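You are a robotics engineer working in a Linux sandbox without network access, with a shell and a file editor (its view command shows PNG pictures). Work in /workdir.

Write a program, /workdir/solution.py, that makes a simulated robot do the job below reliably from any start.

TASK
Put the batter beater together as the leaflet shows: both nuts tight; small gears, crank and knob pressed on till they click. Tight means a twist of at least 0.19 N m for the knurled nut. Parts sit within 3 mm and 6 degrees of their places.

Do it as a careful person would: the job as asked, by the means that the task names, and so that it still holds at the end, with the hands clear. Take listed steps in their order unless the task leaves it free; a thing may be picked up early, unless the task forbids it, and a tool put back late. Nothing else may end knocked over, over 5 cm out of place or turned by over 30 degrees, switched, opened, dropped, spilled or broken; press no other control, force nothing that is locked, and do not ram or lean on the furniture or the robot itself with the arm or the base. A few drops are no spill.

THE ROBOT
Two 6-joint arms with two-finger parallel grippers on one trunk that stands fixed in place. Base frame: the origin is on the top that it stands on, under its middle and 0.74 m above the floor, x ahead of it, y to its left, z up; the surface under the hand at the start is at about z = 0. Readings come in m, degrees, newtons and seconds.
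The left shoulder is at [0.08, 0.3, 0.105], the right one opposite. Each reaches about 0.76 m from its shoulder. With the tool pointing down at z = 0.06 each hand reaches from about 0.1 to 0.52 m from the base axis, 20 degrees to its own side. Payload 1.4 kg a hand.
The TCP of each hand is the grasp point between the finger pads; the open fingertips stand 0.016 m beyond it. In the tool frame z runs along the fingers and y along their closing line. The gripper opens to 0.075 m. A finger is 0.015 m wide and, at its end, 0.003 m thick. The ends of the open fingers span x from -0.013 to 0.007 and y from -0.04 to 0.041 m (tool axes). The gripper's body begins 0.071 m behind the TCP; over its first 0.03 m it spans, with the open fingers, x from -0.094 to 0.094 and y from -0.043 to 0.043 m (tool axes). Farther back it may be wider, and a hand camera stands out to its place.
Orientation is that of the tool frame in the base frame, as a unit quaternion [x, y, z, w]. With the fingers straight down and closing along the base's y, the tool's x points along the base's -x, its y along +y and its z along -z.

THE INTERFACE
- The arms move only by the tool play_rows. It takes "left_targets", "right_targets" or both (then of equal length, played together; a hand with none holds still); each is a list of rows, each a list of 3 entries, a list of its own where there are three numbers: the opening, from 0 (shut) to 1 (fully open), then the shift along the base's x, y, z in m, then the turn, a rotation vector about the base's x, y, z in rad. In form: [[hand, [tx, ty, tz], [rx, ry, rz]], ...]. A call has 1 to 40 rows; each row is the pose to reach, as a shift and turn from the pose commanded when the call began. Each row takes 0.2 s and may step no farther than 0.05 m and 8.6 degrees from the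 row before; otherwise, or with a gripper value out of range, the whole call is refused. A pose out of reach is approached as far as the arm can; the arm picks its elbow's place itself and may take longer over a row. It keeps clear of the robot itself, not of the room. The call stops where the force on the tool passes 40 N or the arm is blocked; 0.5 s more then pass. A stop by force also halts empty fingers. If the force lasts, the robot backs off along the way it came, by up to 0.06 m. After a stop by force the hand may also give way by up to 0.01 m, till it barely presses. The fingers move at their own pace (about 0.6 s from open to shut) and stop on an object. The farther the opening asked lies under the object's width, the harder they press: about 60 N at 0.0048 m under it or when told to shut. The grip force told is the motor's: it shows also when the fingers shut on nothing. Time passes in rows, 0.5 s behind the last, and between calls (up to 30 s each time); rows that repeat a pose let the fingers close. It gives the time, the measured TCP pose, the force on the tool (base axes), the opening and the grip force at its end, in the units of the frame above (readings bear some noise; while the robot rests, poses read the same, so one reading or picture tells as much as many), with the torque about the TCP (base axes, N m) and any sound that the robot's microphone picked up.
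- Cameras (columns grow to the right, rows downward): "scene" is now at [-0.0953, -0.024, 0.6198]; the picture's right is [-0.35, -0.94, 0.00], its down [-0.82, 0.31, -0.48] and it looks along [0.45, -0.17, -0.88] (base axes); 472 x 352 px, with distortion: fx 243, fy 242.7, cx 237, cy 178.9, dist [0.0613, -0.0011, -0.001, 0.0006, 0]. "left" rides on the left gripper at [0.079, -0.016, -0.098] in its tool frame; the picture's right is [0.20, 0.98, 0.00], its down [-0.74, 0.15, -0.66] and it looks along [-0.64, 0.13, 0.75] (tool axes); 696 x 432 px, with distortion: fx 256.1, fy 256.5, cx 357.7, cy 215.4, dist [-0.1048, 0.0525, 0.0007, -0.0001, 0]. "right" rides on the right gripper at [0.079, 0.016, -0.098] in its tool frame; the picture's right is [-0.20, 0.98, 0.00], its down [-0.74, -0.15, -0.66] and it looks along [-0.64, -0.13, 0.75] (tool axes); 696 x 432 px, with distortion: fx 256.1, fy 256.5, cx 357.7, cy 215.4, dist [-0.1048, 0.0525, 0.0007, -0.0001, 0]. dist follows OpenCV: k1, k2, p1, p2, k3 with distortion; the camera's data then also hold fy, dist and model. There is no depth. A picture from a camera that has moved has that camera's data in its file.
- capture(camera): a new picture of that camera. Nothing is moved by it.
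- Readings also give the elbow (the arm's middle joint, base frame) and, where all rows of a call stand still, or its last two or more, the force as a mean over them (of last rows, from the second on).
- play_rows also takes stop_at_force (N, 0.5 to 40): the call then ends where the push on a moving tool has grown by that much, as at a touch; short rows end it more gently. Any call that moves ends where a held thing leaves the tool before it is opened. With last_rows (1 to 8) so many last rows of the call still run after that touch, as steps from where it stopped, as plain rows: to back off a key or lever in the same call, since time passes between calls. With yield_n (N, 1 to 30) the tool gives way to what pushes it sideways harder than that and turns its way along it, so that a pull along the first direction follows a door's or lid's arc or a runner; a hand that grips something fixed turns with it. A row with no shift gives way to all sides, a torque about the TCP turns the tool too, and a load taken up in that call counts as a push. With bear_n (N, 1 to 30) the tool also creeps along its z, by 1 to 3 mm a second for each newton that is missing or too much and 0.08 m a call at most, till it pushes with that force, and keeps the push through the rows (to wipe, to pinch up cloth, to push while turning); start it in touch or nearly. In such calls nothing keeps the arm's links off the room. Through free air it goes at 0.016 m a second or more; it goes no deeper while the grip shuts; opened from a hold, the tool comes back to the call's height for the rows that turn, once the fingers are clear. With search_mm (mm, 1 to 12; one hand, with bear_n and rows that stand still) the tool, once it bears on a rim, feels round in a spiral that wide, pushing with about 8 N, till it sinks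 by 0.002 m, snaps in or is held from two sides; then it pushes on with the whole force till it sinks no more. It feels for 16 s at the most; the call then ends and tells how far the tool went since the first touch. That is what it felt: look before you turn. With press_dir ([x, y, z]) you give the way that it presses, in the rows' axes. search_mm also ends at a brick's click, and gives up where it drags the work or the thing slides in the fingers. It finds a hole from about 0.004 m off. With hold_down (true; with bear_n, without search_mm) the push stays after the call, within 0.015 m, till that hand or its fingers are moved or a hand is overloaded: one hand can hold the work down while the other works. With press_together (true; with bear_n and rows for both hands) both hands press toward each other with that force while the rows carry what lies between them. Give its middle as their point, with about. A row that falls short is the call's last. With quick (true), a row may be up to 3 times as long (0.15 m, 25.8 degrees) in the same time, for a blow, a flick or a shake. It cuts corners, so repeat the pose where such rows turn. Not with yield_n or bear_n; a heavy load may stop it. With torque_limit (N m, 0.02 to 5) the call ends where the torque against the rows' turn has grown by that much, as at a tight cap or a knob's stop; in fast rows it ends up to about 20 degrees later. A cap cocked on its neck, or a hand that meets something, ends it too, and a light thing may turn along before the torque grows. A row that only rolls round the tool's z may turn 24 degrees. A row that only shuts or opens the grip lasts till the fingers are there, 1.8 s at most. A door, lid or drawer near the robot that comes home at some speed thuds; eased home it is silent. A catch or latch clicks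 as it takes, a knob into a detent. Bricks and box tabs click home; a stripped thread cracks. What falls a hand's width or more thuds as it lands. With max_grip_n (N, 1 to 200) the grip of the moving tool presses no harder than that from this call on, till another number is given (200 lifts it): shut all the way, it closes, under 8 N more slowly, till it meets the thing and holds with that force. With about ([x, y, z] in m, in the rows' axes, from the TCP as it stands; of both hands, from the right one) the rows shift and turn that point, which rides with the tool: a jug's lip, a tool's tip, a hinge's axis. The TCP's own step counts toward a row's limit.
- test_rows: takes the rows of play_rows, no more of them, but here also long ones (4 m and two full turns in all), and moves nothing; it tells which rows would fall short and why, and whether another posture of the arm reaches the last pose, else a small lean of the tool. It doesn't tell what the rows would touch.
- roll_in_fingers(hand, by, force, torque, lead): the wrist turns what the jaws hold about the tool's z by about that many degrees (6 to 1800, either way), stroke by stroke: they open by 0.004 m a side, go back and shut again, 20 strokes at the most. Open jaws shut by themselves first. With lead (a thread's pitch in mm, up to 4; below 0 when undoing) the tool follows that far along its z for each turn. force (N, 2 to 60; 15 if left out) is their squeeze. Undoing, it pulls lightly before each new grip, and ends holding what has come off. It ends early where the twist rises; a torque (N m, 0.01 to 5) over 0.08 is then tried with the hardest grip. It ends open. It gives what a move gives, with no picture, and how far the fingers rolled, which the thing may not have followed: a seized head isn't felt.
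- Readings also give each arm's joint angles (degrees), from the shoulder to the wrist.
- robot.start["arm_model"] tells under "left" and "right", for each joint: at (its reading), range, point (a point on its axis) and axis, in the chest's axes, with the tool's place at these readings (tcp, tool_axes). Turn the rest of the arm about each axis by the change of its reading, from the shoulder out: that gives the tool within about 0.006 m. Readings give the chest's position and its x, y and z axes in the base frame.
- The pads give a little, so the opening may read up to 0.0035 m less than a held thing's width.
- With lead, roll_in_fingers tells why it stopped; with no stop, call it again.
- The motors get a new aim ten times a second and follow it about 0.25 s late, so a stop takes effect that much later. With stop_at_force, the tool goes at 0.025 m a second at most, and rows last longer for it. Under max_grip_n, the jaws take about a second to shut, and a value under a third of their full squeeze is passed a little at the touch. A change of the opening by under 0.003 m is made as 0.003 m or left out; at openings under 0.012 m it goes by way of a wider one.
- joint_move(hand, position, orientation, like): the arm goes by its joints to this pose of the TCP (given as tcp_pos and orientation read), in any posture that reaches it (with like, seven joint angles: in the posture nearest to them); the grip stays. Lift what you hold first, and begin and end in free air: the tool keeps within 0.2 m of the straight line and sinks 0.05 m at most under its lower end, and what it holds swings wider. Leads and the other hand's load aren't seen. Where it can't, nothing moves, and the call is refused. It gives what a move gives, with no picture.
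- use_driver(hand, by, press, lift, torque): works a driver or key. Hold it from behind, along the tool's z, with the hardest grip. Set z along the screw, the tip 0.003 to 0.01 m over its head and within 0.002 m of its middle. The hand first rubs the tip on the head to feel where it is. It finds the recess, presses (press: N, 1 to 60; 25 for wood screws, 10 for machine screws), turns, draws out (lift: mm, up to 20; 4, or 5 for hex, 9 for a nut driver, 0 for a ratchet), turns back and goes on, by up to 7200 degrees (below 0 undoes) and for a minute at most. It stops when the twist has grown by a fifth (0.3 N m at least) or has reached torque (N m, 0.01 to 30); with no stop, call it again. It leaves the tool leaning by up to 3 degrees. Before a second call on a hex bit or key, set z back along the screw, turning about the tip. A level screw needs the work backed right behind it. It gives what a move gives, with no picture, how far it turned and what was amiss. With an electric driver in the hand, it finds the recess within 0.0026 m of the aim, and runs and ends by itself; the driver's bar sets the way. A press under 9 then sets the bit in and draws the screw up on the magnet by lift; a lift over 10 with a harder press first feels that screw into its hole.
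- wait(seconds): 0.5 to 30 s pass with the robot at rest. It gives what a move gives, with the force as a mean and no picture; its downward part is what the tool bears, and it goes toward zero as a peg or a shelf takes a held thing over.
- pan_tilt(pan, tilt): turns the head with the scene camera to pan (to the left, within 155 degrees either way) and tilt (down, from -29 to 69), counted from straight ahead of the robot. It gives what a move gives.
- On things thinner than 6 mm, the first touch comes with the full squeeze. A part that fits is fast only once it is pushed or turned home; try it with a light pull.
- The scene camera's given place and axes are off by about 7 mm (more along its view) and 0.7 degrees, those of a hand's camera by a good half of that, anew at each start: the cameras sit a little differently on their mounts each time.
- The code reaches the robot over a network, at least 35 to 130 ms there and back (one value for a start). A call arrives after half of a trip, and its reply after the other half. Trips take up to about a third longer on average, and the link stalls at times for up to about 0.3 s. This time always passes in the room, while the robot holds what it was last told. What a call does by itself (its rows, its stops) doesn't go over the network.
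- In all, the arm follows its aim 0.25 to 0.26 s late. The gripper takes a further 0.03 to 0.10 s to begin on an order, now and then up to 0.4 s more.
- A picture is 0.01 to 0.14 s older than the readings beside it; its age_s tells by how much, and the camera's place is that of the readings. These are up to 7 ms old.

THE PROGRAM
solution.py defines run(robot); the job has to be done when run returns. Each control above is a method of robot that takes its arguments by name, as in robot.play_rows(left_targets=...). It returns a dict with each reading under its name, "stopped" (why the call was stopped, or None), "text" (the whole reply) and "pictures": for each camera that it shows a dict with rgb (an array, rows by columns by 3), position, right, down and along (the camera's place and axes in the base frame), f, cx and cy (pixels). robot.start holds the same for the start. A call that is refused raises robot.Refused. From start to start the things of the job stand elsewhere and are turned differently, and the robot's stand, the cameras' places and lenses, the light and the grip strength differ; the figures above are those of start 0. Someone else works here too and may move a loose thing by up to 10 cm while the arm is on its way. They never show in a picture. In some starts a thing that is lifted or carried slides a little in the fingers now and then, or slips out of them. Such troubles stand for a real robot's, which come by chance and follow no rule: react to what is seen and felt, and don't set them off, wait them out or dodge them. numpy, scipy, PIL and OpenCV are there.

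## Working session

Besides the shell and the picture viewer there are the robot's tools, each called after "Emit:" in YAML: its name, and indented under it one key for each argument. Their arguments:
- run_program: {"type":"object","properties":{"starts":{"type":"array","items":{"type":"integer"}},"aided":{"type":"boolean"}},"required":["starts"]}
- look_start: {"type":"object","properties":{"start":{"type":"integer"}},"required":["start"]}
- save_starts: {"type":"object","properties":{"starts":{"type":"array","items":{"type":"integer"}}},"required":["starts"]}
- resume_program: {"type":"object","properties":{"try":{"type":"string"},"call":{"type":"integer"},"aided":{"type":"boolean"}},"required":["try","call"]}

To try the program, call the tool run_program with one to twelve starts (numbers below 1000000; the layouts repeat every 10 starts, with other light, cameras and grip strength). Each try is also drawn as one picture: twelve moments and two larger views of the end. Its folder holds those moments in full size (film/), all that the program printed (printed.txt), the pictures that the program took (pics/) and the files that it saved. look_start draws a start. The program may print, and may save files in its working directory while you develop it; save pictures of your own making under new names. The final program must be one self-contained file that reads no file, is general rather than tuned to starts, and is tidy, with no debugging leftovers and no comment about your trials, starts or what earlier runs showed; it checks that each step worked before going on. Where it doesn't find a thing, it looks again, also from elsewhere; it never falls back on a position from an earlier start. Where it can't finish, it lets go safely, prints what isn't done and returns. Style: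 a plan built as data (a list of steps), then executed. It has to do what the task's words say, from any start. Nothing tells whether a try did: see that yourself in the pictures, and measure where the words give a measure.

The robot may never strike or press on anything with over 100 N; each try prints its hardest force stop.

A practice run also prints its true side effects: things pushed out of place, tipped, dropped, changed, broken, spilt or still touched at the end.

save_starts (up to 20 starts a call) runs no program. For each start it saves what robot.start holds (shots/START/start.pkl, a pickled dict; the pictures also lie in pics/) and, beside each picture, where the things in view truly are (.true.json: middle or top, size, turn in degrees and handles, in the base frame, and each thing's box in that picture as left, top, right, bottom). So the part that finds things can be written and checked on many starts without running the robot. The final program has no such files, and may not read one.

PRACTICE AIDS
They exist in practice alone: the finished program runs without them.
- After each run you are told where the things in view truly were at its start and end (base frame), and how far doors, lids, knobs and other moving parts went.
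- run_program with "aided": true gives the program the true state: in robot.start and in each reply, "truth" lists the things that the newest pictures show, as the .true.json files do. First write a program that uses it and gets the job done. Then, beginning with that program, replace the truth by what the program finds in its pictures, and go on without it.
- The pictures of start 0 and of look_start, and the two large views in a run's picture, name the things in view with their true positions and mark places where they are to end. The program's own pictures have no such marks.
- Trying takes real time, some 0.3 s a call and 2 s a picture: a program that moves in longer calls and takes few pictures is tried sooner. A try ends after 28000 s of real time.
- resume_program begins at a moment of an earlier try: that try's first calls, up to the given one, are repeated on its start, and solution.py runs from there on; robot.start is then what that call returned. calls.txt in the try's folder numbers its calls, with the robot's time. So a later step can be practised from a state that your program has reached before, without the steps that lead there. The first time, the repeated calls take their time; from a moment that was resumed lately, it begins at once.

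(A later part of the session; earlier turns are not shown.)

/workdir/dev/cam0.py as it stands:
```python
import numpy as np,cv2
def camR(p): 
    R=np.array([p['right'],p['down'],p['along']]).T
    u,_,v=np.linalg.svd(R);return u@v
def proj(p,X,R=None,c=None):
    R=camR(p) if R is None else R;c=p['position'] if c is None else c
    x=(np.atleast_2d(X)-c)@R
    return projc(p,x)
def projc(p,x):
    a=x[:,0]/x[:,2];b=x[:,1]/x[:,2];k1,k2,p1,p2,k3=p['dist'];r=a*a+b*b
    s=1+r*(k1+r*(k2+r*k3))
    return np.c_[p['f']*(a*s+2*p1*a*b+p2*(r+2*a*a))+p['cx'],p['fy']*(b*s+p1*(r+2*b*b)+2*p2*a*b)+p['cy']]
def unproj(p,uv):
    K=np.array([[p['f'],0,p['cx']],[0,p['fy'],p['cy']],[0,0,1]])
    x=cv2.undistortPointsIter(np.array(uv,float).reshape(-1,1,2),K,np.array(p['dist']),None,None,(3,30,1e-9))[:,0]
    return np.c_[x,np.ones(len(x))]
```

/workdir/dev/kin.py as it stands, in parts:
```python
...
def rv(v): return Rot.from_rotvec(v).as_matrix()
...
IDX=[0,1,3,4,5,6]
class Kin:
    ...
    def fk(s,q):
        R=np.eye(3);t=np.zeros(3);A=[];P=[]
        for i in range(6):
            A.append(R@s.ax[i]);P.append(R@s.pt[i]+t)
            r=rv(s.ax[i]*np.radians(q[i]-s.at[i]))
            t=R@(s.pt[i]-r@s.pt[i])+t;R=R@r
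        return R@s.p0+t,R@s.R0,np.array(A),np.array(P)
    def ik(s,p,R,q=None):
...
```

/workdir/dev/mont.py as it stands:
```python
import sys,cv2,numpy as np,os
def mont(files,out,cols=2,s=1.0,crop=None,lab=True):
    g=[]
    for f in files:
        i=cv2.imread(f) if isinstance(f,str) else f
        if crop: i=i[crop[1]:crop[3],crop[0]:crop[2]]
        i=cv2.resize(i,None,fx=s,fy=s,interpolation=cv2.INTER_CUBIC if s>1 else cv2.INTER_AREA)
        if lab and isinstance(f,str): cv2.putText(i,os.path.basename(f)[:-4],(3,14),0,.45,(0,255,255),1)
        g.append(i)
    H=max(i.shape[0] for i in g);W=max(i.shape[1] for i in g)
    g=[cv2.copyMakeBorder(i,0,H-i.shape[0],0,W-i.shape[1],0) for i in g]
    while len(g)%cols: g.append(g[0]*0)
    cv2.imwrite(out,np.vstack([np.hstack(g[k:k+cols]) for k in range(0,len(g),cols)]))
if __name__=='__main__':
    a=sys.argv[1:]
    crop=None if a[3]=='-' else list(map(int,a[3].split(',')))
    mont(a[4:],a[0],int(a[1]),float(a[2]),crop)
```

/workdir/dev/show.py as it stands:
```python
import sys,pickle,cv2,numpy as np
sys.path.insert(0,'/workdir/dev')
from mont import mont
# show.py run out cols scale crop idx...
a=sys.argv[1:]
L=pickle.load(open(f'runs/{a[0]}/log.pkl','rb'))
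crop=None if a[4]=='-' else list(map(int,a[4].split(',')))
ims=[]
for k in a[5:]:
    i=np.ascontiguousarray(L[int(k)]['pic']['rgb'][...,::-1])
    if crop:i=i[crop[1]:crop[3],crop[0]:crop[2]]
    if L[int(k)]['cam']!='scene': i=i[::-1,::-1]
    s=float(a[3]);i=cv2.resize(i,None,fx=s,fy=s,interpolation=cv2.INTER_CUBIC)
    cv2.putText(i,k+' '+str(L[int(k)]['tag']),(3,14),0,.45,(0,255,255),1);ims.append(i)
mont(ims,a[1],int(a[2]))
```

Emit:
run_program:
  starts: [0,3]
  aided: true

```text
start 0: the program ran to its end; ended at 345 s after 261 calls; force stops 0; side effects: none; picture: runs/004_start0/film.png
truly, at the start (base frame, m): beater stand middle [0.264, -0.14, 0.082], turned -18.0 degrees; beating pot middle [0.246, 0.104, 0.043], turned -92.0 degrees; gear bridge middle [0.432, 0.105, 0.029], turned -90.0 degrees; drive gear middle [0.395, -0.526, 0.023], turned -6.0 degrees; gear cover middle [0.508, 0.105, 0.021], turned -90.0 degrees; wire beater middle [0.314, -0.292, 0.065], turned 141.0 degrees; spacer sleeve middle [0.175, -0.394, 0.011], turned -179.0 degrees; wire beater middle [0.491, -0.085, 0.057], turned 42.0 degrees; spacer sleeve middle [0.242, -0.447, 0.019], turned 54.0 degrees; crank arm middle [0.282, -0.569, 0.009], turned 34.0 degrees; crank knob middle [0.503, -0.505, 0.012], turned -98.0 degrees; small gear middle [0.36, 0.044, 0.009], turned 173.0 degrees; knurled nut middle [0.417, -0.375, 0.014], turned -174.0 degrees; small gear middle [0.189, -0.276, 0.009], turned 15.0 degrees; knurled nut middle [0.545, -0.412, 0.006], turned -141.0 degrees; short divider middle [0.288, -0.652, 0.051], turned 0.0 degrees
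truly, at the end (base frame, m): beater stand middle [0.264, -0.14, 0.082], turned -18.0 degrees; beating pot middle [0.246, 0.104, 0.043], turned -92.0 degrees; gear bridge middle [0.432, 0.105, 0.029], turned -90.0 degrees; drive gear middle [0.395, -0.526, 0.023], turned -6.0 degrees; gear cover middle [0.508, 0.105, 0.021], turned -90.0 degrees; wire beater middle [0.314, -0.292, 0.065], turned 141.0 degrees; spacer sleeve middle [0.175, -0.394, 0.011], turned -179.0 degrees; wire beater middle [0.491, -0.085, 0.057], turned 42.0 degrees; spacer sleeve middle [0.242, -0.447, 0.019], turned 54.0 degrees; crank arm middle [0.282, -0.569, 0.009], turned 34.0 degrees; crank knob middle [0.503, -0.505, 0.012], turned -98.0 degrees; small gear middle [0.36, 0.044, 0.009], turned 173.0 degrees; small gear middle [0.189, -0.276, 0.009], turned 15.0 degrees; plate rest middle [0.47, 0.105, 0.009], turned -90.0 degrees; beater parts board middle [0.373, -0.368, 0.018], turned -90.0 degrees; leaflet middle [0.647, -0.16, 0.133], turned -89.0 degrees
cap 0 scene 
cap 1 scene 
cap 2 scene 
cap 3 scene 
cap 4 right cal
cap 5 right cal
cap 6 right cal
cap 7 right cal
cap 8 right cal
cap 9 right cal
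cap 10 right cal
cap 11 right cal
cap 12 right cal
cap 13 right rep
cap 14 right rep
cap 15 right cal
cap 16 right cal
cap 17 right cal
cap 18 right cal
cap 19 right cal
cap 20 right cal
cap 21 right cal
cap 22 right cal
cap 23 right cal
cap 24 right rep
cap 25 right rep
cap 26 right cal
cap 27 right cal
cap 28 right cal
cap 29 right cal
cap 30 right cal
cap 31 right cal
cap 32 right cal
cap 33 right cal
cap 34 right cal
cap 35 right rep
cap 36 right rep
cap 37 right cal
cap 38 right cal
cap 39 right cal
cap 40 right cal
cap 41 right cal
cap 42 right cal
cap 43 right cal
cap 44 right cal
cap 45 right cal
cap 46 right rep
cap 47 right rep
cap 48 right cal
cap 49 right cal
cap 50 right cal
cap 51 right cal
cap 52 right cal
cap 53 right cal
cap 54 right cal
cap 55 right cal
cap 56 right cal
cap 57 right rep
cap 58 right rep
cap 59 left cal
cap 60 left cal
cap 61 left cal
cap 62 left cal
cap 63 left cal
cap 64 left cal
cap 65 left cal
cap 66 left cal
cap 67 left cal
cap 68 left rep
cap 69 left rep
cap 70 left cal
cap 71 left cal
cap 72 left cal
cap 73 left cal
cap 74 left cal
cap 75 left cal
cap 76 left cal
cap 77 left cal
cap 78 left cal
cap 79 left rep
cap 80 left rep
cap 81 left cal
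cap 82 left cal
cap 83 left cal
cap 84 left cal
cap 85 left cal
cap 86 left cal
cap 87 left cal
cap 88 left cal
cap 89 left cal
cap 90 left rep
cap 91 left rep
cap 92 left cal
cap 93 left cal
cap 94 left cal
cap 95 left cal
cap 96 left cal
cap 97 left cal
cap 98 left cal
cap 99 left cal
cap 100 left cal
cap 101 left rep
cap 102 left rep
cap 103 left cal
cap 104 left cal
cap 105 left cal
cap 106 left cal
cap 107 left cal
cap 108 left cal
cap 109 left cal
cap 110 left cal
cap 111 left cal
cap 112 left rep
cap 113 left rep
cap 114 left hand
refused right [ 0.3  -0.08  0.25] it found no way there; nothing moved
cap 115 left hand
cap 116 left hand

start 3: the program ran to its end; ended at 358 s after 261 calls; force stops 0; side effects: none; picture: runs/004_start3/film.png
truly, at the start (base frame, m): beater stand middle [0.214, 0.025, 0.082], turned 14.0 degrees; beating pot middle [0.263, 0.284, 0.043], turned 103.0 degrees; gear bridge middle [0.432, 0.205, 0.029], turned -90.0 degrees; drive gear middle [0.575, -0.344, 0.023], turned 75.0 degrees; gear cover middle [0.508, 0.205, 0.021], turned -90.0 degrees; wire beater middle [0.149, -0.119, 0.057], turned -126.0 degrees; spacer sleeve middle [0.409, 0.018, 0.011], turned 77.0 degrees; wire beater middle [0.319, -0.173, 0.065], turned -34.0 degrees; spacer sleeve middle [0.122, -0.256, 0.011], turned -73.0 degrees; crank arm middle [0.219, -0.437, 0.009], turned 29.0 degrees; crank knob middle [0.175, -0.249, 0.012], turned -72.0 degrees; small gear middle [0.428, -0.372, 0.017], turned 21.0 degrees; knurled nut middle [0.487, -0.051, 0.006], turned 0.0 degrees; small gear middle [0.366, -0.36, 0.017], turned 57.0 degrees; knurled nut middle [0.412, -0.329, 0.014], turned -76.0 degrees; beater parts board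 middle [0.373, -0.268, 0.018], turned -90.0 degrees
truly, at the end (base frame, m): beater stand middle [0.214, 0.025, 0.082], turned 14.0 degrees; beating pot middle [0.263, 0.284, 0.043], turned 103.0 degrees; gear bridge middle [0.432, 0.205, 0.029], turned -90.0 degrees; drive gear middle [0.575, -0.344, 0.023], turned 75.0 degrees; gear cover middle [0.508, 0.205, 0.021], turned -90.0 degrees; wire beater middle [0.149, -0.119, 0.057], turned -126.0 degrees; spacer sleeve middle [0.409, 0.018, 0.011], turned 77.0 degrees; wire beater middle [0.319, -0.173, 0.065], turned -34.0 degrees; crank arm middle [0.219, -0.437, 0.009], turned 29.0 degrees; crank knob middle [0.175, -0.249, 0.012], turned -72.0 degrees; small gear middle [0.428, -0.372, 0.017], turned 21.0 degrees; knurled nut middle [0.487, -0.051, 0.006], turned 0.0 degrees; small gear middle [0.366, -0.36, 0.017], turned 57.0 degrees; knurled nut middle [0.412, -0.329, 0.014], turned -76.0 degrees; beater parts board middle [0.373, -0.268, 0.018], turned -90.0 degrees; plate rest middle [0.47, 0.205, 0.009], turned -90.0 degrees
cap 0 scene 
cap 1 scene 
cap 2 scene 
cap 3 scene 
cap 4 right cal
cap 5 right cal
cap 6 right cal
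cap 7 right cal
cap 8 right cal
cap 9 right cal
cap 10 right cal
cap 11 right cal
cap 12 right cal
cap 13 right rep
cap 14 right rep
cap 15 right cal
cap 16 right cal
cap 17 right cal
cap 18 right cal
cap 19 right cal
cap 20 right cal
cap 21 right cal
cap 22 right cal
cap 23 right cal
cap 24 right rep
cap 25 right rep
cap 26 right cal
cap 27 right cal
cap 28 right cal
cap 29 right cal
cap 30 right cal
cap 31 right cal
cap 32 right cal
cap 33 right cal
cap 34 right cal
cap 35 right rep
cap 36 right rep
cap 37 right cal
cap 38 right cal
cap 39 right cal
cap 40 right cal
cap 41 right cal
cap 42 right cal
cap 43 right cal
cap 44 right cal
cap 45 right cal
cap 46 right rep
cap 47 right rep
cap 48 right cal
cap 49 right cal
cap 50 right cal
cap 51 right cal
cap 52 right cal
cap 53 right cal
cap 54 right cal
cap 55 right cal
cap 56 right cal
cap 57 right rep
cap 58 right rep
cap 59 left cal
cap 60 left cal
cap 61 left cal
cap 62 left cal
cap 63 left cal
cap 64 left cal
cap 65 left cal
cap 66 left cal
cap 67 left cal
cap 68 left rep
cap 69 left rep
cap 70 left cal
cap 71 left cal
cap 72 left cal
cap 73 left cal
cap 74 left cal
cap 75 left cal
cap 76 left cal
cap 77 left cal
cap 78 left cal
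cap 79 left rep
cap 80 left rep
cap 81 left cal
cap 82 left cal
cap 83 left cal
cap 84 left cal
cap 85 left cal
cap 86 left cal
cap 87 left cal
cap 88 left cal
cap 89 left cal
cap 90 left rep
cap 91 left rep
cap 92 left cal
cap 93 left cal
cap 94 left cal
cap 95 left cal
cap 96 left cal
cap 97 left cal
cap 98 left cal
cap 99 left cal
cap 100 left cal
cap 101 left rep
cap 102 left rep
cap 103 left cal
cap 104 left cal
cap 105 left cal
cap 106 left cal
cap 107 left cal
cap 108 left cal
cap 109 left cal
cap 110 left cal
cap 111 left cal
cap 112 left rep
cap 113 left rep
cap 114 left hand
refused right [ 0.3  -0.08  0.25] it found no way there; nothing moved
cap 115 left hand
cap 116 left hand
```

```bash
cd /workdir; ls runs; grep -hv "^cap" runs/00[45]*/printed.txt | cut -c1-200
```

```text
002_start0
003_start0
004_start0
004_start3
refused right [ 0.3  -0.08  0.25] it found no way there; nothing moved
refused right [ 0.3  -0.08  0.25] it found no way there; nothing moved
```

```bash
cd /workdir; stat -c '%y %n' runs/004_start*/solution.py runs/004_start*/log.pkl runs/004_start*/pics/003* runs/004_start*/pics/25*png | cut -c12-19,36- | head -20; df -h . | tail -1; python3 dev/show.py 004_start0 v/a.png 3 0.85 - 114 116 5 20 70 95
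```

```text
21:11:37 runs/004_start0/solution.py
21:11:37 runs/004_start3/solution.py
21:16:41 runs/004_start0/log.pkl
21:16:42 runs/004_start3/log.pkl
00:00:00 runs/004_start0/pics/250_left.png
00:00:00 runs/004_start0/pics/252_left.png
00:00:00 runs/004_start0/pics/254_left.png
00:00:00 runs/004_start0/pics/257_left.png
00:00:00 runs/004_start3/pics/251_left.png
00:00:00 runs/004_start3/pics/253_left.png
00:00:00 runs/004_start3/pics/255_left.png
00:00:00 runs/004_start3/pics/258_left.png
/dev/vda        252G  1.7G   80G   3% /stat: cannot statx 'runs/004_start*/pics/003*': No such file or directory
```

View /workdir/v/a.png

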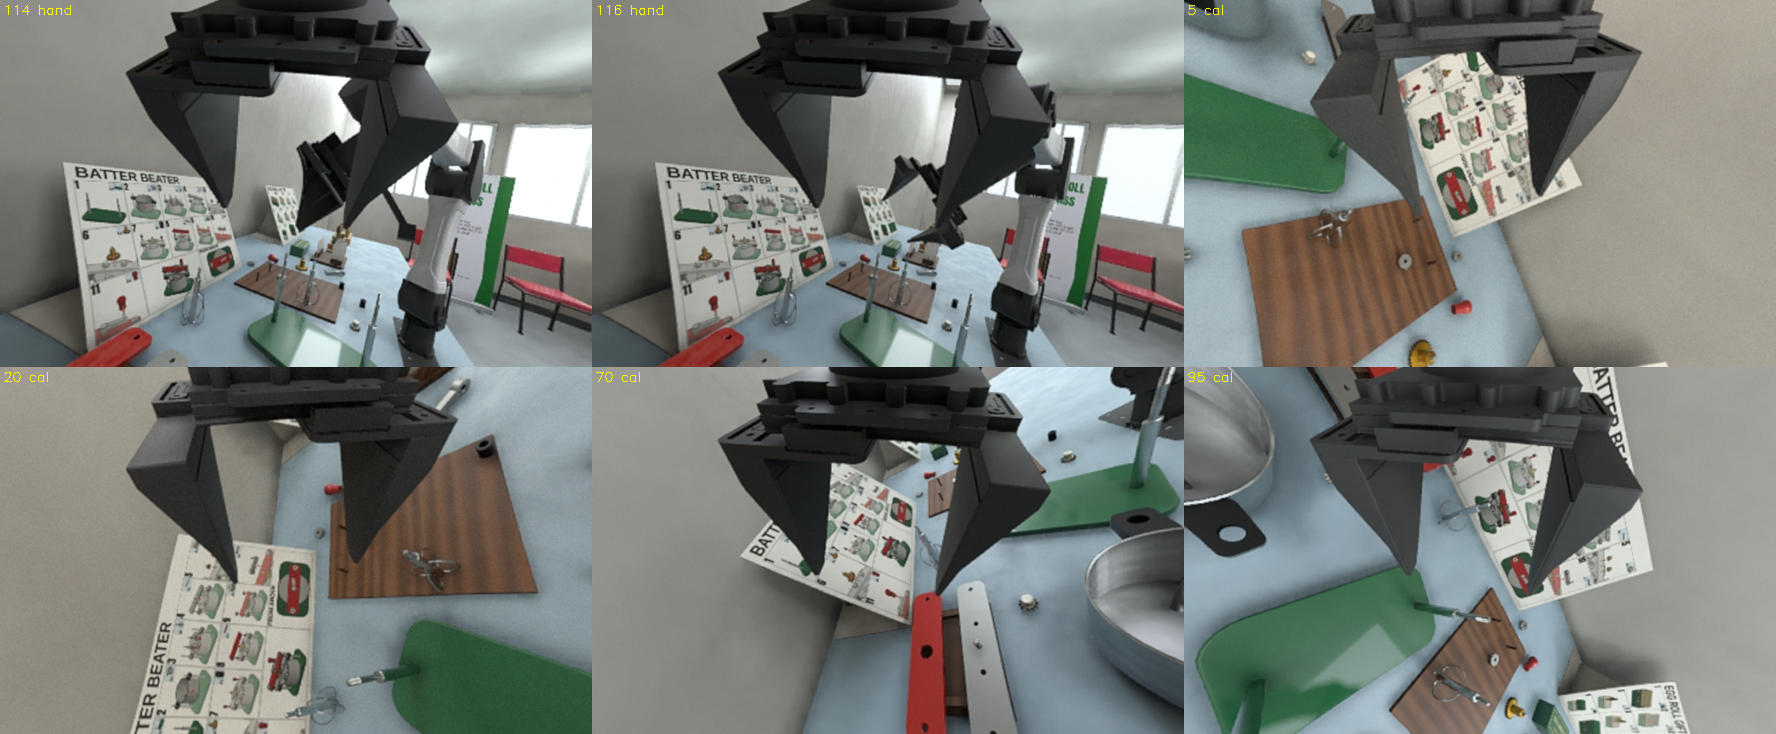

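```bash
cd /workdir; cat > dev/sfm.py <<'EOF'
import sys,pickle,time;sys.path.insert(0,'/workdir/dev')
from cam0 import *;from kin import *
import scipy.sparse as sp
from scipy.sparse.linalg import spsolve
run=sys.argv[1]
L=pickle.load(open(f'runs/{run}/log.pkl','rb'))
L=[l for l in L if l['tag'] in('cal','rep')]
mask={}
for h in('left','right'):
    g=np.array([cv2.cvtColor(l['pic']['rgb'],cv2.COLOR_RGB2GRAY) for l in L if l['cam']==h])
    m=(np.percentile(g,35,axis=0)<85).astype(np.uint8)
    mask[h]=1-cv2.dilate(m,np.ones((11,11),np.uint8))
sift=cv2.SIFT_create(1200,contrastThreshold=.02,enable_precise_upscale=True)
F=[]
for l in L:
    g=cv2.cvtColor(l['pic']['rgb'],cv2.COLOR_RGB2GRAY)
    k,d=sift.detectAndCompute(g,mask[l['cam']])
    uv=np.array([x.pt for x in k]);d=np.sqrt(d/d.sum(1,keepdims=True))
    r=unproj(l['pic'],uv)
    F.append((uv,d,r))
print('feat',np.median([len(f[0]) for f in F]))
Rs=[camR(l['pic']) for l in L];Cs=[np.array(l['pic']['position']) for l in L]
M={}
for i in range(len(L)):
  for j in range(i):
    S=F[i][1]@F[j][1].T
    a=S.argmax(1);b=S.argmax(0);s=np.sort(S,1)[:,-2:]
    d1=np.sqrt(np.maximum(2-2*s[:,1],0));d2=np.sqrt(np.maximum(2-2*s[:,0],1e-9))
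    ok=(b[a]==np.arange(len(a)))&(d1<.8*d2)
    I=np.flatnonzero(ok);J=a[ok]
    if len(I)<15:continue
    u=F[i][2][I]@Rs[i].T;v=F[j][2][J]@Rs[j].T
    u/=np.linalg.norm(u,axis=1)[:,None];v/=np.linalg.norm(v,axis=1)[:,None]
    E,m=cv2.findEssentialMat(F[i][2][I,:2],F[j][2][J,:2],np.eye(3),cv2.RANSAC,.999,1.2/256)
    if m is None or m.sum()<15:continue
    m=m[:,0]>0;M[i,j]=(I[m],J[m])
print('pairs',len(M))
par={}
def find(x):
    while par.setdefault(x,x)!=x: par[x]=par[par[x]];x=par[x]
    return x
mem={}
for (i,j),(I,J) in sorted(M.items(),key=lambda kv:-len(kv[1][0])):
    for a,b in zip(I,J):
        x,y=find((i,a)),find((j,b))
        if x==y:continue
        mx=mem.setdefault(x,{x[0]});my=mem.setdefault(y,{y[0]})
        if mx&my:continue
        par[x]=y;my|=mx
T={}
for x in list(par):T.setdefault(find(x),[]).append(x)
T=[t for t in T.values() if len(t)>=4]
ci=np.array([o[0] for t in T for o in t]);pi=np.array([n for n,t in enumerate(T) for o in t]);ray=np.array([F[o[0]][2][o[1]] for t in T for o in t])
print('tracks',len(T),len(ci))
pickle.dump((ci,pi,ray,[{k:(v if k!='pic' else {a:b for a,b in v.items() if a!='rgb'}) for k,v in l.items()} for l in L]),open(f'v/tracks_{run}.pkl','wb'))
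EOF
time python3 dev/sfm.py 004_start0; python3 dev/sfm.py 004_start3
```

```text
feat 956.5
pairs 5434
tracks 3534 60508
feat 989.5
pairs 5280
tracks 3525 61782
real	3m29.661s
user	6m0.314s
sys	0m2.135s
```

```bash
cd /workdir; cat > dev/ba.py <<'EOF'
import sys,pickle,time;sys.path.insert(0,'/workdir/dev')
from cam0 import *;from kin import *
import scipy.sparse as sp
run=sys.argv[1]
ci,pi,ray,L=pickle.load(open(f'v/tracks_{run}.pkl','rb'))
R0=np.array([camR(l['pic']) for l in L]);C0=np.array([l['pic']['position'] for l in L])
R=R0.copy();C=C0.copy();N=len(L)
def skew(v):
    S=np.zeros(v.shape[:-1]+(3,3));S[...,0,1]=-v[...,2];S[...,0,2]=v[...,1];S[...,1,2]=-v[...,0];return S-S.swapaxes(-1,-2)
def tri(sc):
    d=np.einsum('nij,nj->ni',R[ci],ray);d/=np.linalg.norm(d,axis=1)[:,None]
    A=np.eye(3)-d[:,:,None]*d[:,None,:];w=np.ones(len(d));P=pi.max()+1
    for it in range(12):
        H=np.zeros((P,3,3));g=np.zeros((P,3));np.add.at(H,pi,A*w[:,None,None]);np.add.at(g,pi,np.einsum('nij,nj->ni',A,C[ci])*w[:,None])
        X=np.linalg.solve(H+1e-9*np.eye(3),g[...,None])[...,0]
        v=X[pi]-C[ci];e=np.linalg.norm(v/np.linalg.norm(v,axis=1)[:,None]-d,axis=1)*256
        w=1/(1+(e/max(sc,40*.6**it))**2)
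    return X,e
for sc in(20,10,5,3,2,1,.7,.5,.5):
    X,e=tri(sc)
    good=(e<3*sc+1)&(np.linalg.norm(X[pi]-C[ci],axis=1)>.17)
    cnt=np.bincount(pi,good);good&=(cnt[pi]>=5)&(cnt[pi]>.4*np.bincount(pi)[pi])
    c,p,r=ci[good],pi[good],ray[good]
    for it in range(3):
        v=X[p]-C[c];x=np.einsum('nji,nj->ni',R[c],v)
        res=(x[:,:2]/x[:,2:]-r[:,:2])*256
        D=np.zeros((len(x),2,3));D[:,0,0]=D[:,1,1]=1/x[:,2];D[:,:,2]=-x[:,:2]/x[:,2:]**2
        Jp=256*D@R[c].swapaxes(1,2);Jc=np.concatenate([-Jp,Jp@skew(v)],2)
        w=np.sqrt(1/(1+(res**2).sum(1)/sc**2))/sc
        n=len(x);rows=np.arange(2*n).reshape(n,2,1)
        A=sp.csr_matrix(((Jc*w[:,None,None]).ravel(),(np.broadcast_to(rows,(n,2,6)).ravel(),np.broadcast_to(c[:,None,None]*6+np.arange(6),(n,2,6)).ravel())),shape=(2*n,6*N))
        B=sp.csr_matrix(((Jp*w[:,None,None]).ravel(),(np.broadcast_to(rows,(n,2,3)).ravel(),np.broadcast_to(p[:,None,None]*3+np.arange(3),(n,2,3)).ravel())),shape=(2*n,3*len(X)))
        rr=(res*w[:,None]).ravel()
        Hp=np.zeros((len(X),3,3));np.add.at(Hp,p,Jp.swapaxes(1,2)@Jp*(w**2)[:,None,None])
        Hi=sp.block_diag(list(np.linalg.inv(Hp+1*np.eye(3))),format='csr')
        pw=np.tile([1/.01**2]*3+[1/.06**2]*3,N)
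        d0=np.c_[C-C0,Rot.from_matrix(R@R0.swapaxes(1,2)).as_rotvec()].ravel()
        E=A.T@B;S=(A.T@A-E@Hi@E.T).toarray()+np.diag(pw)
        gp=B.T@rr;dc=-np.linalg.solve(S,A.T@rr+pw*d0-E@(Hi@gp));dp=-Hi@(gp+E.T@dc)
        dc=dc.reshape(N,6);C=C+dc[:,:3];R=Rot.from_rotvec(dc[:,3:]).as_matrix()@R;X=X+dp.reshape(-1,3)
    print(sc,good.sum(),np.median(np.linalg.norm(res,axis=1)))
print(np.bincount(c,minlength=N))
pickle.dump((R,C,X[np.unique(p)],np.bincount(c,minlength=N),L),open(f'v/ba_{run}.pkl','wb'))
EOF
export OMP_NUM_THREADS=1; (python3 dev/ba.py 004_start0 > v/o1 &  python3 dev/ba.py 004_start3 >v/o2; wait); cat v/o1 v/o2
```

```text
20 54217 0.8142810867566678
10 52311 0.5744245060541718
5 51203 0.5139725189672328
3 50597 0.4868097693497878
2 50223 0.46572423699111953
1 49171 0.42073997119970746
0.7 48237 0.3986444056068662
0.5 47328 0.3807854227998101
0.5 47313 0.38010406900103455
[118 385 618 478 318 453 508 465 558 536 570 280 561 428 478 202 584 275
 266 435 434 454 316 437 472 522 334 276  43 438 657 654 649 208 190 409
 573 337 433 385 651 318 350 331 251 570 443 547 366 506 408 297 542 507
 520 226 477 409 585 256 268 436 511 648 640 642 385 231 535 255 556 551
 340 372 307 314 308 335 397 674 116 480 358 207 379 621 611 629 441 335
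 503 349 524 268 435 500 373 338 367 631 567 354 440 506 621 451 439 500
 480 488]
20 54906 0.758184914848079
10 52883 0.553513710575962
5 52031 0.5048170063624278
3 51561 0.48126731471085216
2 51100 0.4621125376708769
1 50196 0.4253855261830338
0.7 49380 0.4035911530365461
0.5 48465 0.38495742732089655
0.5 48450 0.3841987238676816
[225 271 513 557 297 486 556 420 656 668 686 408 631 459 537 308 484 145
 346 267 252 251 157 317 366 390 444  99  59 514 686 662 663 268 177 462
 630 348 581 357 599 189 171 145 329 664 351 438 371 313 457 197 643 556
 587 450 377 231 548 369 488 517 655 655 657 651 595 322 467 172 609 615
 522 288 246 270 230 512 345 651 294 478 450 455 350 578 597 581 339 192
 661 310 667 178 478 402 349 333 338 477 654 579 671 413 465 657 561 631
 629 628]
```

```bash
cd /workdir; cat > dev/fitk.py <<'EOF'
import sys,pickle,time;sys.path.insert(0,'/workdir/dev')
from cam0 import *;from kin import *
from scipy.optimize import least_squares
np.set_printoptions(precision=2,suppress=True,linewidth=170)
run=sys.argv[1]
R,C,X,cnt,L=pickle.load(open(f'v/ba_{run}.pkl','rb'))
S=pickle.load(open(f'shots/{run[9:]}/start.pkl','rb'))
K={h:Kin(S['arm_model'][h]) for h in('left','right')}
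for h in K:
    I=[i for i,l in enumerate(L) if l['cam']==h and cnt[i]>150]
    d=[];m=[];lag=[];err=[]
    for i in I:
        st=L[i]['state'];q=np.array(st[h+'_joint angles'])[IDX]
        p,Rt=K[h].fk(q)[:2];d.append(p-st[h+'_tcp_pos'])
        Rr=Rot.from_quat(st[h+'_orientation']).as_matrix()
        m.append(np.r_[(L[i]['pic']['position']-np.array(st[h+'_tcp_pos']))@Rr*1000,np.degrees(Rot.from_matrix(Rr.T@camR(L[i]['pic'])).as_rotvec())])
        lag.append(q-K[h].ik(*L[i]['cmd'][h],q)[0])
        Rc=camR(L[i]['pic']);dR=R[i]@Rc.T
        tcp=C[i]+dR@(st[h+'_tcp_pos']-L[i]['pic']['position'])
        err.append(np.r_[q,(tcp-st[h+'_tcp_pos'])*1000,np.degrees(Rot.from_matrix(dR).as_rotvec()@Rr)])
    print(h,'fk',np.mean(d,0)*1000,np.std(d,0)*1000,'mount',np.mean(m,0),np.std(m,0))
    print('lag',np.mean(lag,0),np.std(lag,0),np.abs(lag).max(0))
    err=np.array(err);print(err[:14]);print(err[:,6:].mean(0),err[:,6:].std(0))
EOF
python3 dev/fitk.py 004_start0
```

```text
left fk [ 0.   -0.04 -0.02] [0.2  0.17 0.25] mount [ 78.57 -16.21 -97.44 -34.34 -27.97  74.74] [0.46 0.76 0.25 0.07 0.06 0.09]
lag [ 0.04 -0.06  0.08  0.11  0.   -0.03] [0.36 0.59 0.72 0.77 0.52 0.6 ] [1.09 1.11 1.61 1.76 0.98 1.26]
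[[  22.7   -15.    100.3    64.9   100.5   -96.6    -1.87   -1.17    3.95    0.42    0.02   -1.  ]
 [  44.    -18.1   104.3    45.4    75.9    91.2     1.78    3.79   -1.09   -2.58   -0.99   -1.08]
 [  41.     33.4    49.2    57.8    49.5   100.1     2.54   -1.22   -3.82   -2.75   -1.41   -2.08]
 [  46.5   -13.7   100.7    56.7   107.2   -89.     -2.59    0.92   -0.18    0.87    0.2    -0.36]
 [   9.     18.3    50.7    83.3    82.1   -79.8    -1.79   -4.29    7.81    0.44    0.18   -1.2 ]
 [  28.     23.5    52.7    74.9   103.9   -76.     -2.94   -5.31    4.52    0.39    0.3    -0.56]
 [  63.6     1.1    91.4    80.6   149.5  -110.9    -0.88   -0.98    3.52    0.5     0.24    0.07]
 [  35.8   -15.    114.2    33.4   104.5  -106.5    -2.31   -0.93   -1.26    0.7    -0.6    -0.15]
 [  72.6   -37.3   123.     77.7   140.9   -76.8    -0.02    2.67    3.3     0.01    0.61    0.13]
 [  72.7   -37.8   122.9    78.9   141.    -76.5    -0.7     3.29    2.96   -0.02    0.6     0.09]
 [  73.2   -37.3   124.1    77.6   141.8   -76.3    -0.98    1.91    2.27   -0.09    0.56    0.35]
 [  33.      8.3    74.6    64.4   103.4   -66.5    -4.02   -4.07    2.82    0.31    0.55   -0.44]
 [  34.    -36.2   100.8    80.7   114.9   -65.1    -2.16   -1.97    3.58   -0.19    0.35   -0.54]
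 [ -13.4   -16.8   100.4    75.7    34.5    36.1     2.72    0.12    8.45   -1.14    0.42   -1.87]]
[-0.08  0.55  1.   -0.83 -0.24 -0.85] [2.48 2.37 3.13 1.43 0.64 0.93]
right fk [-0.01  0.05 -0.05] [0.18 0.22 0.27] mount [ 78.21  16.36 -97.65 -29.49 -36.25  96.85] [0.38 0.4  0.26 0.07 0.06 0.06]
lag [-0.04  0.17 -0.14  0.09 -0.08 -0.11] [0.3  0.61 0.55 0.54 0.63 0.44] [1.07 1.08 1.32 1.61 1.17 1.61]
[[  22.4   -14.3    91.1    80.7   128.7   -49.5   -10.14   -4.65   -2.74    1.13    1.01   -2.52]
 [ -16.2   -27.2   102.3    61.4    49.8    74.8     0.82   -0.74   -2.99    0.54   -1.93   -1.9 ]
 [  53.     37.9    49.8    57.6   145.   -104.4    -1.45  -10.13    6.14   -0.78    1.83   -3.12]
 [   5.6   -18.7   101.6    82.3    55.3    14.9    -5.39   -0.31   -4.64    1.75   -0.61   -2.71]
 [  38.7    17.8    66.5    64.1    94.    109.3     5.92   -1.97    0.28   -0.25   -2.66   -2.69]
 [  24.5    34.4    34.     73.9    78.3    81.4     3.43   -0.13    0.16    0.82   -2.49   -2.43]
 [  50.4     0.3    74.1    83.7    78.6   113.2     6.67   -0.38   -2.67   -0.6    -2.91   -2.54]
 [  36.6    -5.9    94.1    38.     91.3   104.3     2.88   -0.62    0.32    0.04   -2.42   -2.81]
 [  36.3    -6.8    93.6    37.9    91.5   103.8     4.4    -2.62    1.1    -0.01   -2.61   -2.68]
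 [  36.9    -5.4    94.8    36.9    92.4   104.4     3.74   -0.74   -0.35    0.1    -2.57   -2.82]
 [  18.1     4.9    96.2    34.6    46.8    76.6     3.35    3.5     0.01    0.91   -2.43   -1.98]
 [  39.7   -16.1   116.6    19.4    95.6   107.      4.85   -2.38    0.16   -0.08   -2.61   -2.8 ]
 [  58.6   -15.4    84.8    78.2   101.4    84.9     2.18   -0.99   -0.9     0.53   -2.79   -2.83]
 [  38.9   -25.4    99.9    78.3    85.5    84.8     2.1     0.13   -3.39    0.49   -2.81   -2.85]]
[ 0.14 -2.4  -1.13  0.34 -1.3  -2.39] [4.54 4.17 2.85 0.81 1.56 0.41]
```

```bash
cd /workdir; cat > dev/fitk2.py <<'EOF'
import sys,pickle,time;sys.path.insert(0,'/workdir/dev')
from cam0 import *;from kin import *
from scipy.optimize import least_squares
np.set_printoptions(precision=2,suppress=True,linewidth=170)
run=sys.argv[1]
R,C,X,cnt,L=pickle.load(open(f'v/ba_{run}.pkl','rb'))
S=pickle.load(open(f'shots/{run[9:]}/start.pkl','rb'))
K={h:Kin(S['arm_model'][h]) for h in('left','right')}
D={}
for h in K:
    I=[i for i,l in enumerate(L) if l['cam']==h and cnt[i]>200]
    Q=np.array([np.array(L[i]['state'][h+'_joint angles'])[IDX] for i in I])
    F=[K[h].fk(q) for q in Q]
    mp=np.array([(L[i]['pic']['position']-f[0])@f[1] for i,f in zip(I,F)])
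    if len(sys.argv)>2: print(np.c_[Q,mp*1000][np.argsort(Q[:,5])][::3])
    mR=Rot.from_matrix([f[1].T@camR(L[i]['pic']) for i,f in zip(I,F)]).mean().as_matrix()
    prev=np.array([np.array(L[i-1]['state'][h+'_joint angles'])[IDX] for i in I])
    lag=np.array([q-K[h].ik(*L[i]['cmd'][h],q)[0] for i,q in zip(I,Q)])
    # gravity torque features: masses at wrist/hand, forearm, upper arm
    tau=[]
    for p,Rt,A,P in F:
        ms=[(.9,p+Rt@[-.035,0,-.11],6),(.45,P[4],4),(.9,(P[2]*.3+P[3]*.7),3),(1.2,(P[1]+P[2])/2,2)]
        tau.append([sum(np.cross(c-P[j],[0,0,-9.81*m])@A[j] for m,c,n in ms if j<n) for j in range(6)])
    D[h]=(I,Q,F,mp.mean(0),mR,np.array(tau),lag)
def model(x,use,out=False):
    g=x[:7];res=[]
    for n,h in enumerate(K):
        I,Q,F,mp,mR,tau,lag=D[h];y=x[7+n*42:7+n*42+42]
        dq=y[:6]+use[0]*y[12:18]*tau+use[1]*y[18:24]*np.tanh(tau/.05)+use[2]*y[24:30]*np.sign(lag)+use[3]*y[30:36]*(Q-Q.mean(0))/57.3
        e=[]
        for i,q in zip(I,Q+dq):
            p,Rt=K[h].fk(q)[:2];c=p+Rt@(mp+y[6:9]/1000);Rc=Rt@rv(np.radians(y[9:12]))@mR
            if use[4]: 
                B=rv(np.radians(y[39:42]));c=B@(c-K[h].pt[0])+K[h].pt[0]+y[36:39]/1000;Rc=B@Rc
            G=rv(np.radians(g[3:6]));cs=G@(C[i]-[.3,0,.2])*(1+g[6]/100)+[.3,0,.2]+g[:3]/1000
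            e.append(np.r_[(cs-c)*1000,np.degrees(Rot.from_matrix(G@R[i]@Rc.T).as_rotvec())])
        res.append(np.array(e))
    if out:return res
    return np.r_[np.concatenate([(r*[1,1,1,4,4,4]).ravel() for r in res]),x*.1]
for use in ([0,0,0,0,0],[1,0,0,0,0],[1,1,0,0,0],[1,1,1,1,1]):
    s=least_squares(model,np.zeros(91),args=(use,),max_nfev=4)
    print(use,'gauge',s.x[:7])
    for n,r in enumerate(model(s.x,use,True)):
        print(' rms',r.std(0));y=s.x[7+n*42:49+n*42].reshape(7,6)
        for k,nm in enumerate(['off','mount','comp','play','dir','gain','base']):
            if k<2 or use[k-2]:print('   ',nm,y[k])
EOF
export OMP_NUM_THREADS=1; (python3 dev/fitk2.py 004_start0 1 > v/o1 &  python3 dev/fitk2.py 004_start3 >v/o2; wait); cat v/o1 v/o2
```

```text
[[  53.7   -35.4   116.8    56.6   104.5  -111.     79.1   -16.02  -97.05]
 [  46.4     6.2    76.     81.2   104.5  -110.6    79.25  -15.54  -97.36]
 [  35.8   -15.    114.2    33.4   104.5  -106.5    78.75  -15.57  -97.16]
 [  72.    -40.3   127.4    45.2   137.5   -98.8    79.06  -15.67  -97.09]
 [  22.7   -15.    100.3    64.9   100.5   -96.6    78.67  -15.42  -97.62]
 [  37.9   -23.9    99.3    57.8   103.6   -90.8    78.75  -15.72  -97.15]
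 [   9.     18.3    50.7    83.3    82.1   -79.8    78.54  -15.44  -98.06]
 [  72.6   -37.3   123.     77.7   140.9   -76.8    78.84  -15.92  -97.43]
 [  28.     23.5    52.7    74.9   103.9   -76.     78.03  -15.49  -97.44]
 [  64.7    -8.7   104.9    83.7   153.6   -60.5    78.43  -15.23  -97.07]
 [  21.5   -14.4   102.6    58.7    39.8    39.     77.96  -16.44  -97.35]
 [  43.5     8.3    94.4    51.6    33.9    69.1    78.19  -17.26  -97.94]
 [  29.9   -34.8   115.5    52.1    44.8    75.7    78.13  -16.95  -97.61]
 [  40.2     6.7    97.6    28.2    57.1    79.1    77.91  -16.72  -97.41]
 [  44.    -18.1   104.3    45.4    75.9    91.2    78.66  -17.13  -96.9 ]
 [  18.2    -8.2    84.8    69.3    69.    101.2    78.83  -17.02  -97.67]
 [  47.     -9.7    90.7    70.9    69.1   105.2    78.68  -17.18  -97.73]
 [  56.5    14.1    70.1    54.    107.6   108.6    78.68  -17.2   -97.53]]
[[ -14.7    -6.9    86.2    85.3    91.4  -114.3    79.4    15.88  -98.  ]
 [  11.2    -4.8    84.8    77.3   122.9  -102.8    79.03   16.14  -97.31]
 [  29.5    -6.9   103.7    78.8   146.8  -101.7    78.65   15.82  -97.14]
 [  49.2   -19.8   104.2    84.4   112.    -66.7    78.65   16.34  -97.43]
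 [   5.6   -18.7   101.6    82.3    55.3    14.9    77.57   16.05  -98.05]
 [  39.1     9.     74.4    75.1    85.3    28.1    78.55   15.86  -97.65]
 [ -11.3     2.3    83.9    78.8    48.3    43.     78.32   16.27  -98.04]
 [  35.2     4.5    84.8    50.7    75.4    60.     77.9    16.13  -97.31]
 [  -9.4   -32.6   128.8    44.8    35.8    70.5    77.75   16.73  -98.02]
 [   3.    -14.8   105.9    48.3    37.7    75.9    77.88   16.38  -97.98]
 [  24.5    34.4    34.     73.9    78.3    81.4    77.46   16.32  -97.54]
 [ -21.3     2.5    76.1    58.8    59.5    86.6    78.21   16.61  -97.54]
 [  28.8   -22.5    91.1    74.6    80.2    88.8    77.77   16.44  -97.89]
 [  25.8     0.8    96.4    58.3    46.1    98.4    78.24   16.83  -98.19]
 [  36.3    -6.8    93.6    37.9    91.5   103.8    78.14   16.46  -97.6 ]
 [  39.7   -16.1   116.6    19.4    95.6   107.     78.07   16.12  -97.62]
 [  20.7    20.1    55.8    71.9    91.5   111.2    77.87   17.26  -98.02]
 [  15.8    -8.8   120.2    20.9    31.7   114.8    78.64   16.49  -97.8 ]]
[0, 0, 0, 0, 0] gauge [-1.4  -0.02 -1.3  -0.68  0.61  0.53 -0.43]
 rms [1.16 1.28 1.59 0.24 0.16 0.18]
    off [ 0.    0.82 -0.74  1.51  0.    1.99]
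    mount [-1.33 -0.87 -1.06 -0.6  -0.38  0.25]
 rms [0.98 1.72 0.92 0.21 0.15 0.17]
    off [ 0.52  0.2  -0.09  0.93  2.23 -0.27]
    mount [ 2.3   1.29  1.28  0.11 -0.47 -2.37]
[1, 0, 0, 0, 0] gauge [-1.51 -0.01 -1.2  -0.69  0.66  0.52 -0.42]
 rms [1.12 1.32 1.57 0.24 0.16 0.18]
    off [-0.01  0.85 -0.39  1.1  -0.03  2.  ]
    mount [-1.38 -0.88 -0.98 -0.58 -0.37  0.27]
    comp [-0.   -0.   -0.08  0.61  0.06 -0.09]
 rms [0.96 1.68 0.87 0.18 0.14 0.16]
    off [ 0.52  0.15 -0.12  0.73  2.24 -0.23]
    mount [ 2.35  1.33  1.34  0.05 -0.43 -2.4 ]
    comp [ 0.    0.02 -0.02  0.43  0.1   0.05]
[1, 1, 0, 0, 0] gauge [-1.6  -0.03 -1.11 -0.69  0.72  0.52 -0.41]
 rms [1.1  1.35 1.54 0.23 0.15 0.17]
    off [-0.02  0.44 -0.4   0.66 -0.07  2.01]
    mount [-1.39 -0.88 -1.   -0.58 -0.31  0.27]
    comp [ 0.    0.   -0.03  0.47 -0.   -0.01]
    play [ 0.    0.44 -0.4   0.66  0.09 -0.05]
 rms [0.93 1.64 0.84 0.16 0.14 0.16]
    off [ 0.51  0.1  -0.15  0.46  2.22 -0.21]
    mount [ 2.41  1.35  1.38  0.04 -0.39 -2.39]
    comp [ 0.    0.02 -0.    0.35  0.01  0.01]
    play [-0.    0.1  -0.15  0.46  0.09  0.08]
[1, 1, 1, 1, 1] gauge [-1.5   0.08 -0.73 -0.89  0.63  0.52 -0.71]
 rms [1.04 1.11 1.01 0.22 0.16 0.13]
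    off [-0.06  0.25 -0.09  0.53 -0.28  2.08]
    mount [-1.72 -0.85 -1.1  -0.6  -0.29  0.23]
    comp [-0.    0.04 -0.06  0.44 -0.07  0.  ]
    play [ 0.    0.25 -0.09  0.53  0.15  0.14]
    dir [0.08 0.03 0.   0.05 0.01 0.03]
    gain [-0.03 -0.09  0.32  0.06  0.07  0.07]
    base [ 0.86 -0.21  0.51  0.07 -0.15  0.06]
 rms [0.8  1.35 0.75 0.15 0.12 0.18]
    off [ 0.19  0.   -0.07  0.53  2.01 -0.27]
    mount [ 2.18  1.29  1.21  0.04 -0.33 -2.4 ]
    comp [-0.    0.03 -0.04  0.32  0.04 -0.01]
    play [-0.    0.   -0.07  0.53  0.16 -0.06]
    dir [0.1  0.03 0.02 0.03 0.08 0.02]
    gain [-0.18 -0.18 -0.02 -0.09  0.1  -0.02]
    base [ 0.64  0.12  0.23 -0.41 -0.07  0.19]
[0, 0, 0, 0, 0] gauge [-2.07 -2.56 -1.45  0.19  1.24 -0.24  0.43]
 rms [1.21 1.52 1.28 0.23 0.22 0.21]
    off [ 0.46  0.12 -1.13  0.61 -0.99  0.08]
    mount [ 0.46 -0.21 -1.37 -0.27 -0.16  0.24]
 rms [1.27 1.95 1.72 0.36 0.2  0.18]
    off [-1.2   1.11 -0.29  2.8  -0.1  -0.28]
    mount [-2.09 -0.21  0.29 -0.49  0.34 -0.43]
[1, 0, 0, 0, 0] gauge [-2.43 -2.65 -1.4   0.12  1.32 -0.2   0.54]
 rms [1.25 1.36 1.03 0.2  0.18 0.21]
    off [ 0.44 -0.16 -0.48  0.32 -1.07  0.13]
    mount [ 0.41 -0.23 -1.41 -0.22 -0.28  0.24]
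    comp [-0.    0.05 -0.12  0.38 -0.57 -0.06]
 rms [1.15 1.73 1.57 0.32 0.22 0.17]
    off [-1.18  1.25 -0.12  2.26 -0.04 -0.31]
    mount [-2.19 -0.21  0.46 -0.63  0.45 -0.48]
    comp [ 0.   -0.01 -0.09  1.12  0.26 -0.12]
[1, 1, 0, 0, 0] gauge [-2.57 -2.75 -1.28  0.1   1.42 -0.18  0.56]
 rms [1.27 1.35 0.94 0.18 0.17 0.2 ]
    off [ 0.43 -0.06 -0.43  0.23 -1.12  0.18]
    mount [ 0.48 -0.26 -1.47 -0.2  -0.28  0.24]
    comp [-0.    0.05 -0.06  0.32 -0.49 -0.01]
    play [ 0.   -0.06 -0.43  0.23 -0.   -0.04]
 rms [1.07 1.67 1.5  0.3  0.23 0.17]
    off [-1.2   0.65 -0.27  1.3  -0.1  -0.39]
    mount [-2.28 -0.27  0.54 -0.61  0.53 -0.46]
    comp [-0.   -0.01 -0.05  0.96  0.03 -0.  ]
    play [-0.    0.65 -0.27  1.3   0.2  -0.12]
[1, 1, 1, 1, 1] gauge [-2.36 -1.64 -1.16 -0.54  1.32 -0.16  0.72]
 rms [0.93 0.83 0.71 0.11 0.16 0.14]
    off [ 0.24  0.12 -0.13 -0.   -1.2   0.27]
    mount [ 0.74 -0.31 -0.87 -0.14 -0.15  0.19]
    comp [ 0.    0.04 -0.02  0.07 -0.03 -0.01]
    play [ 0.    0.12 -0.13  0.01  0.13 -0.05]
    dir [ 0.11 -0.01 -0.02  0.01  0.04 -0.  ]
    gain [ 0.06  0.26  0.09 -0.33  0.08 -0.06]
    base [ 0.43  1.18  0.39 -0.77 -0.53 -0.24]
 rms [0.94 1.07 1.18 0.27 0.23 0.19]
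    off [-0.58  0.48 -0.21  1.47 -0.07 -0.56]
    mount [-2.32 -0.38  0.03 -0.56  0.4  -0.42]
    comp [ 0.    0.06 -0.15  1.14 -0.03 -0.01]
    play [-0.    0.48 -0.21  1.47  0.07 -0.36]
    dir [ 0.08  0.05 -0.03 -0.09  0.06 -0.02]
    gain [-0.26 -0.11  0.38  0.26 -0.04 -0.14]
    base [ 1.93  0.46  0.77 -0.54 -0.13 -0.58]
```

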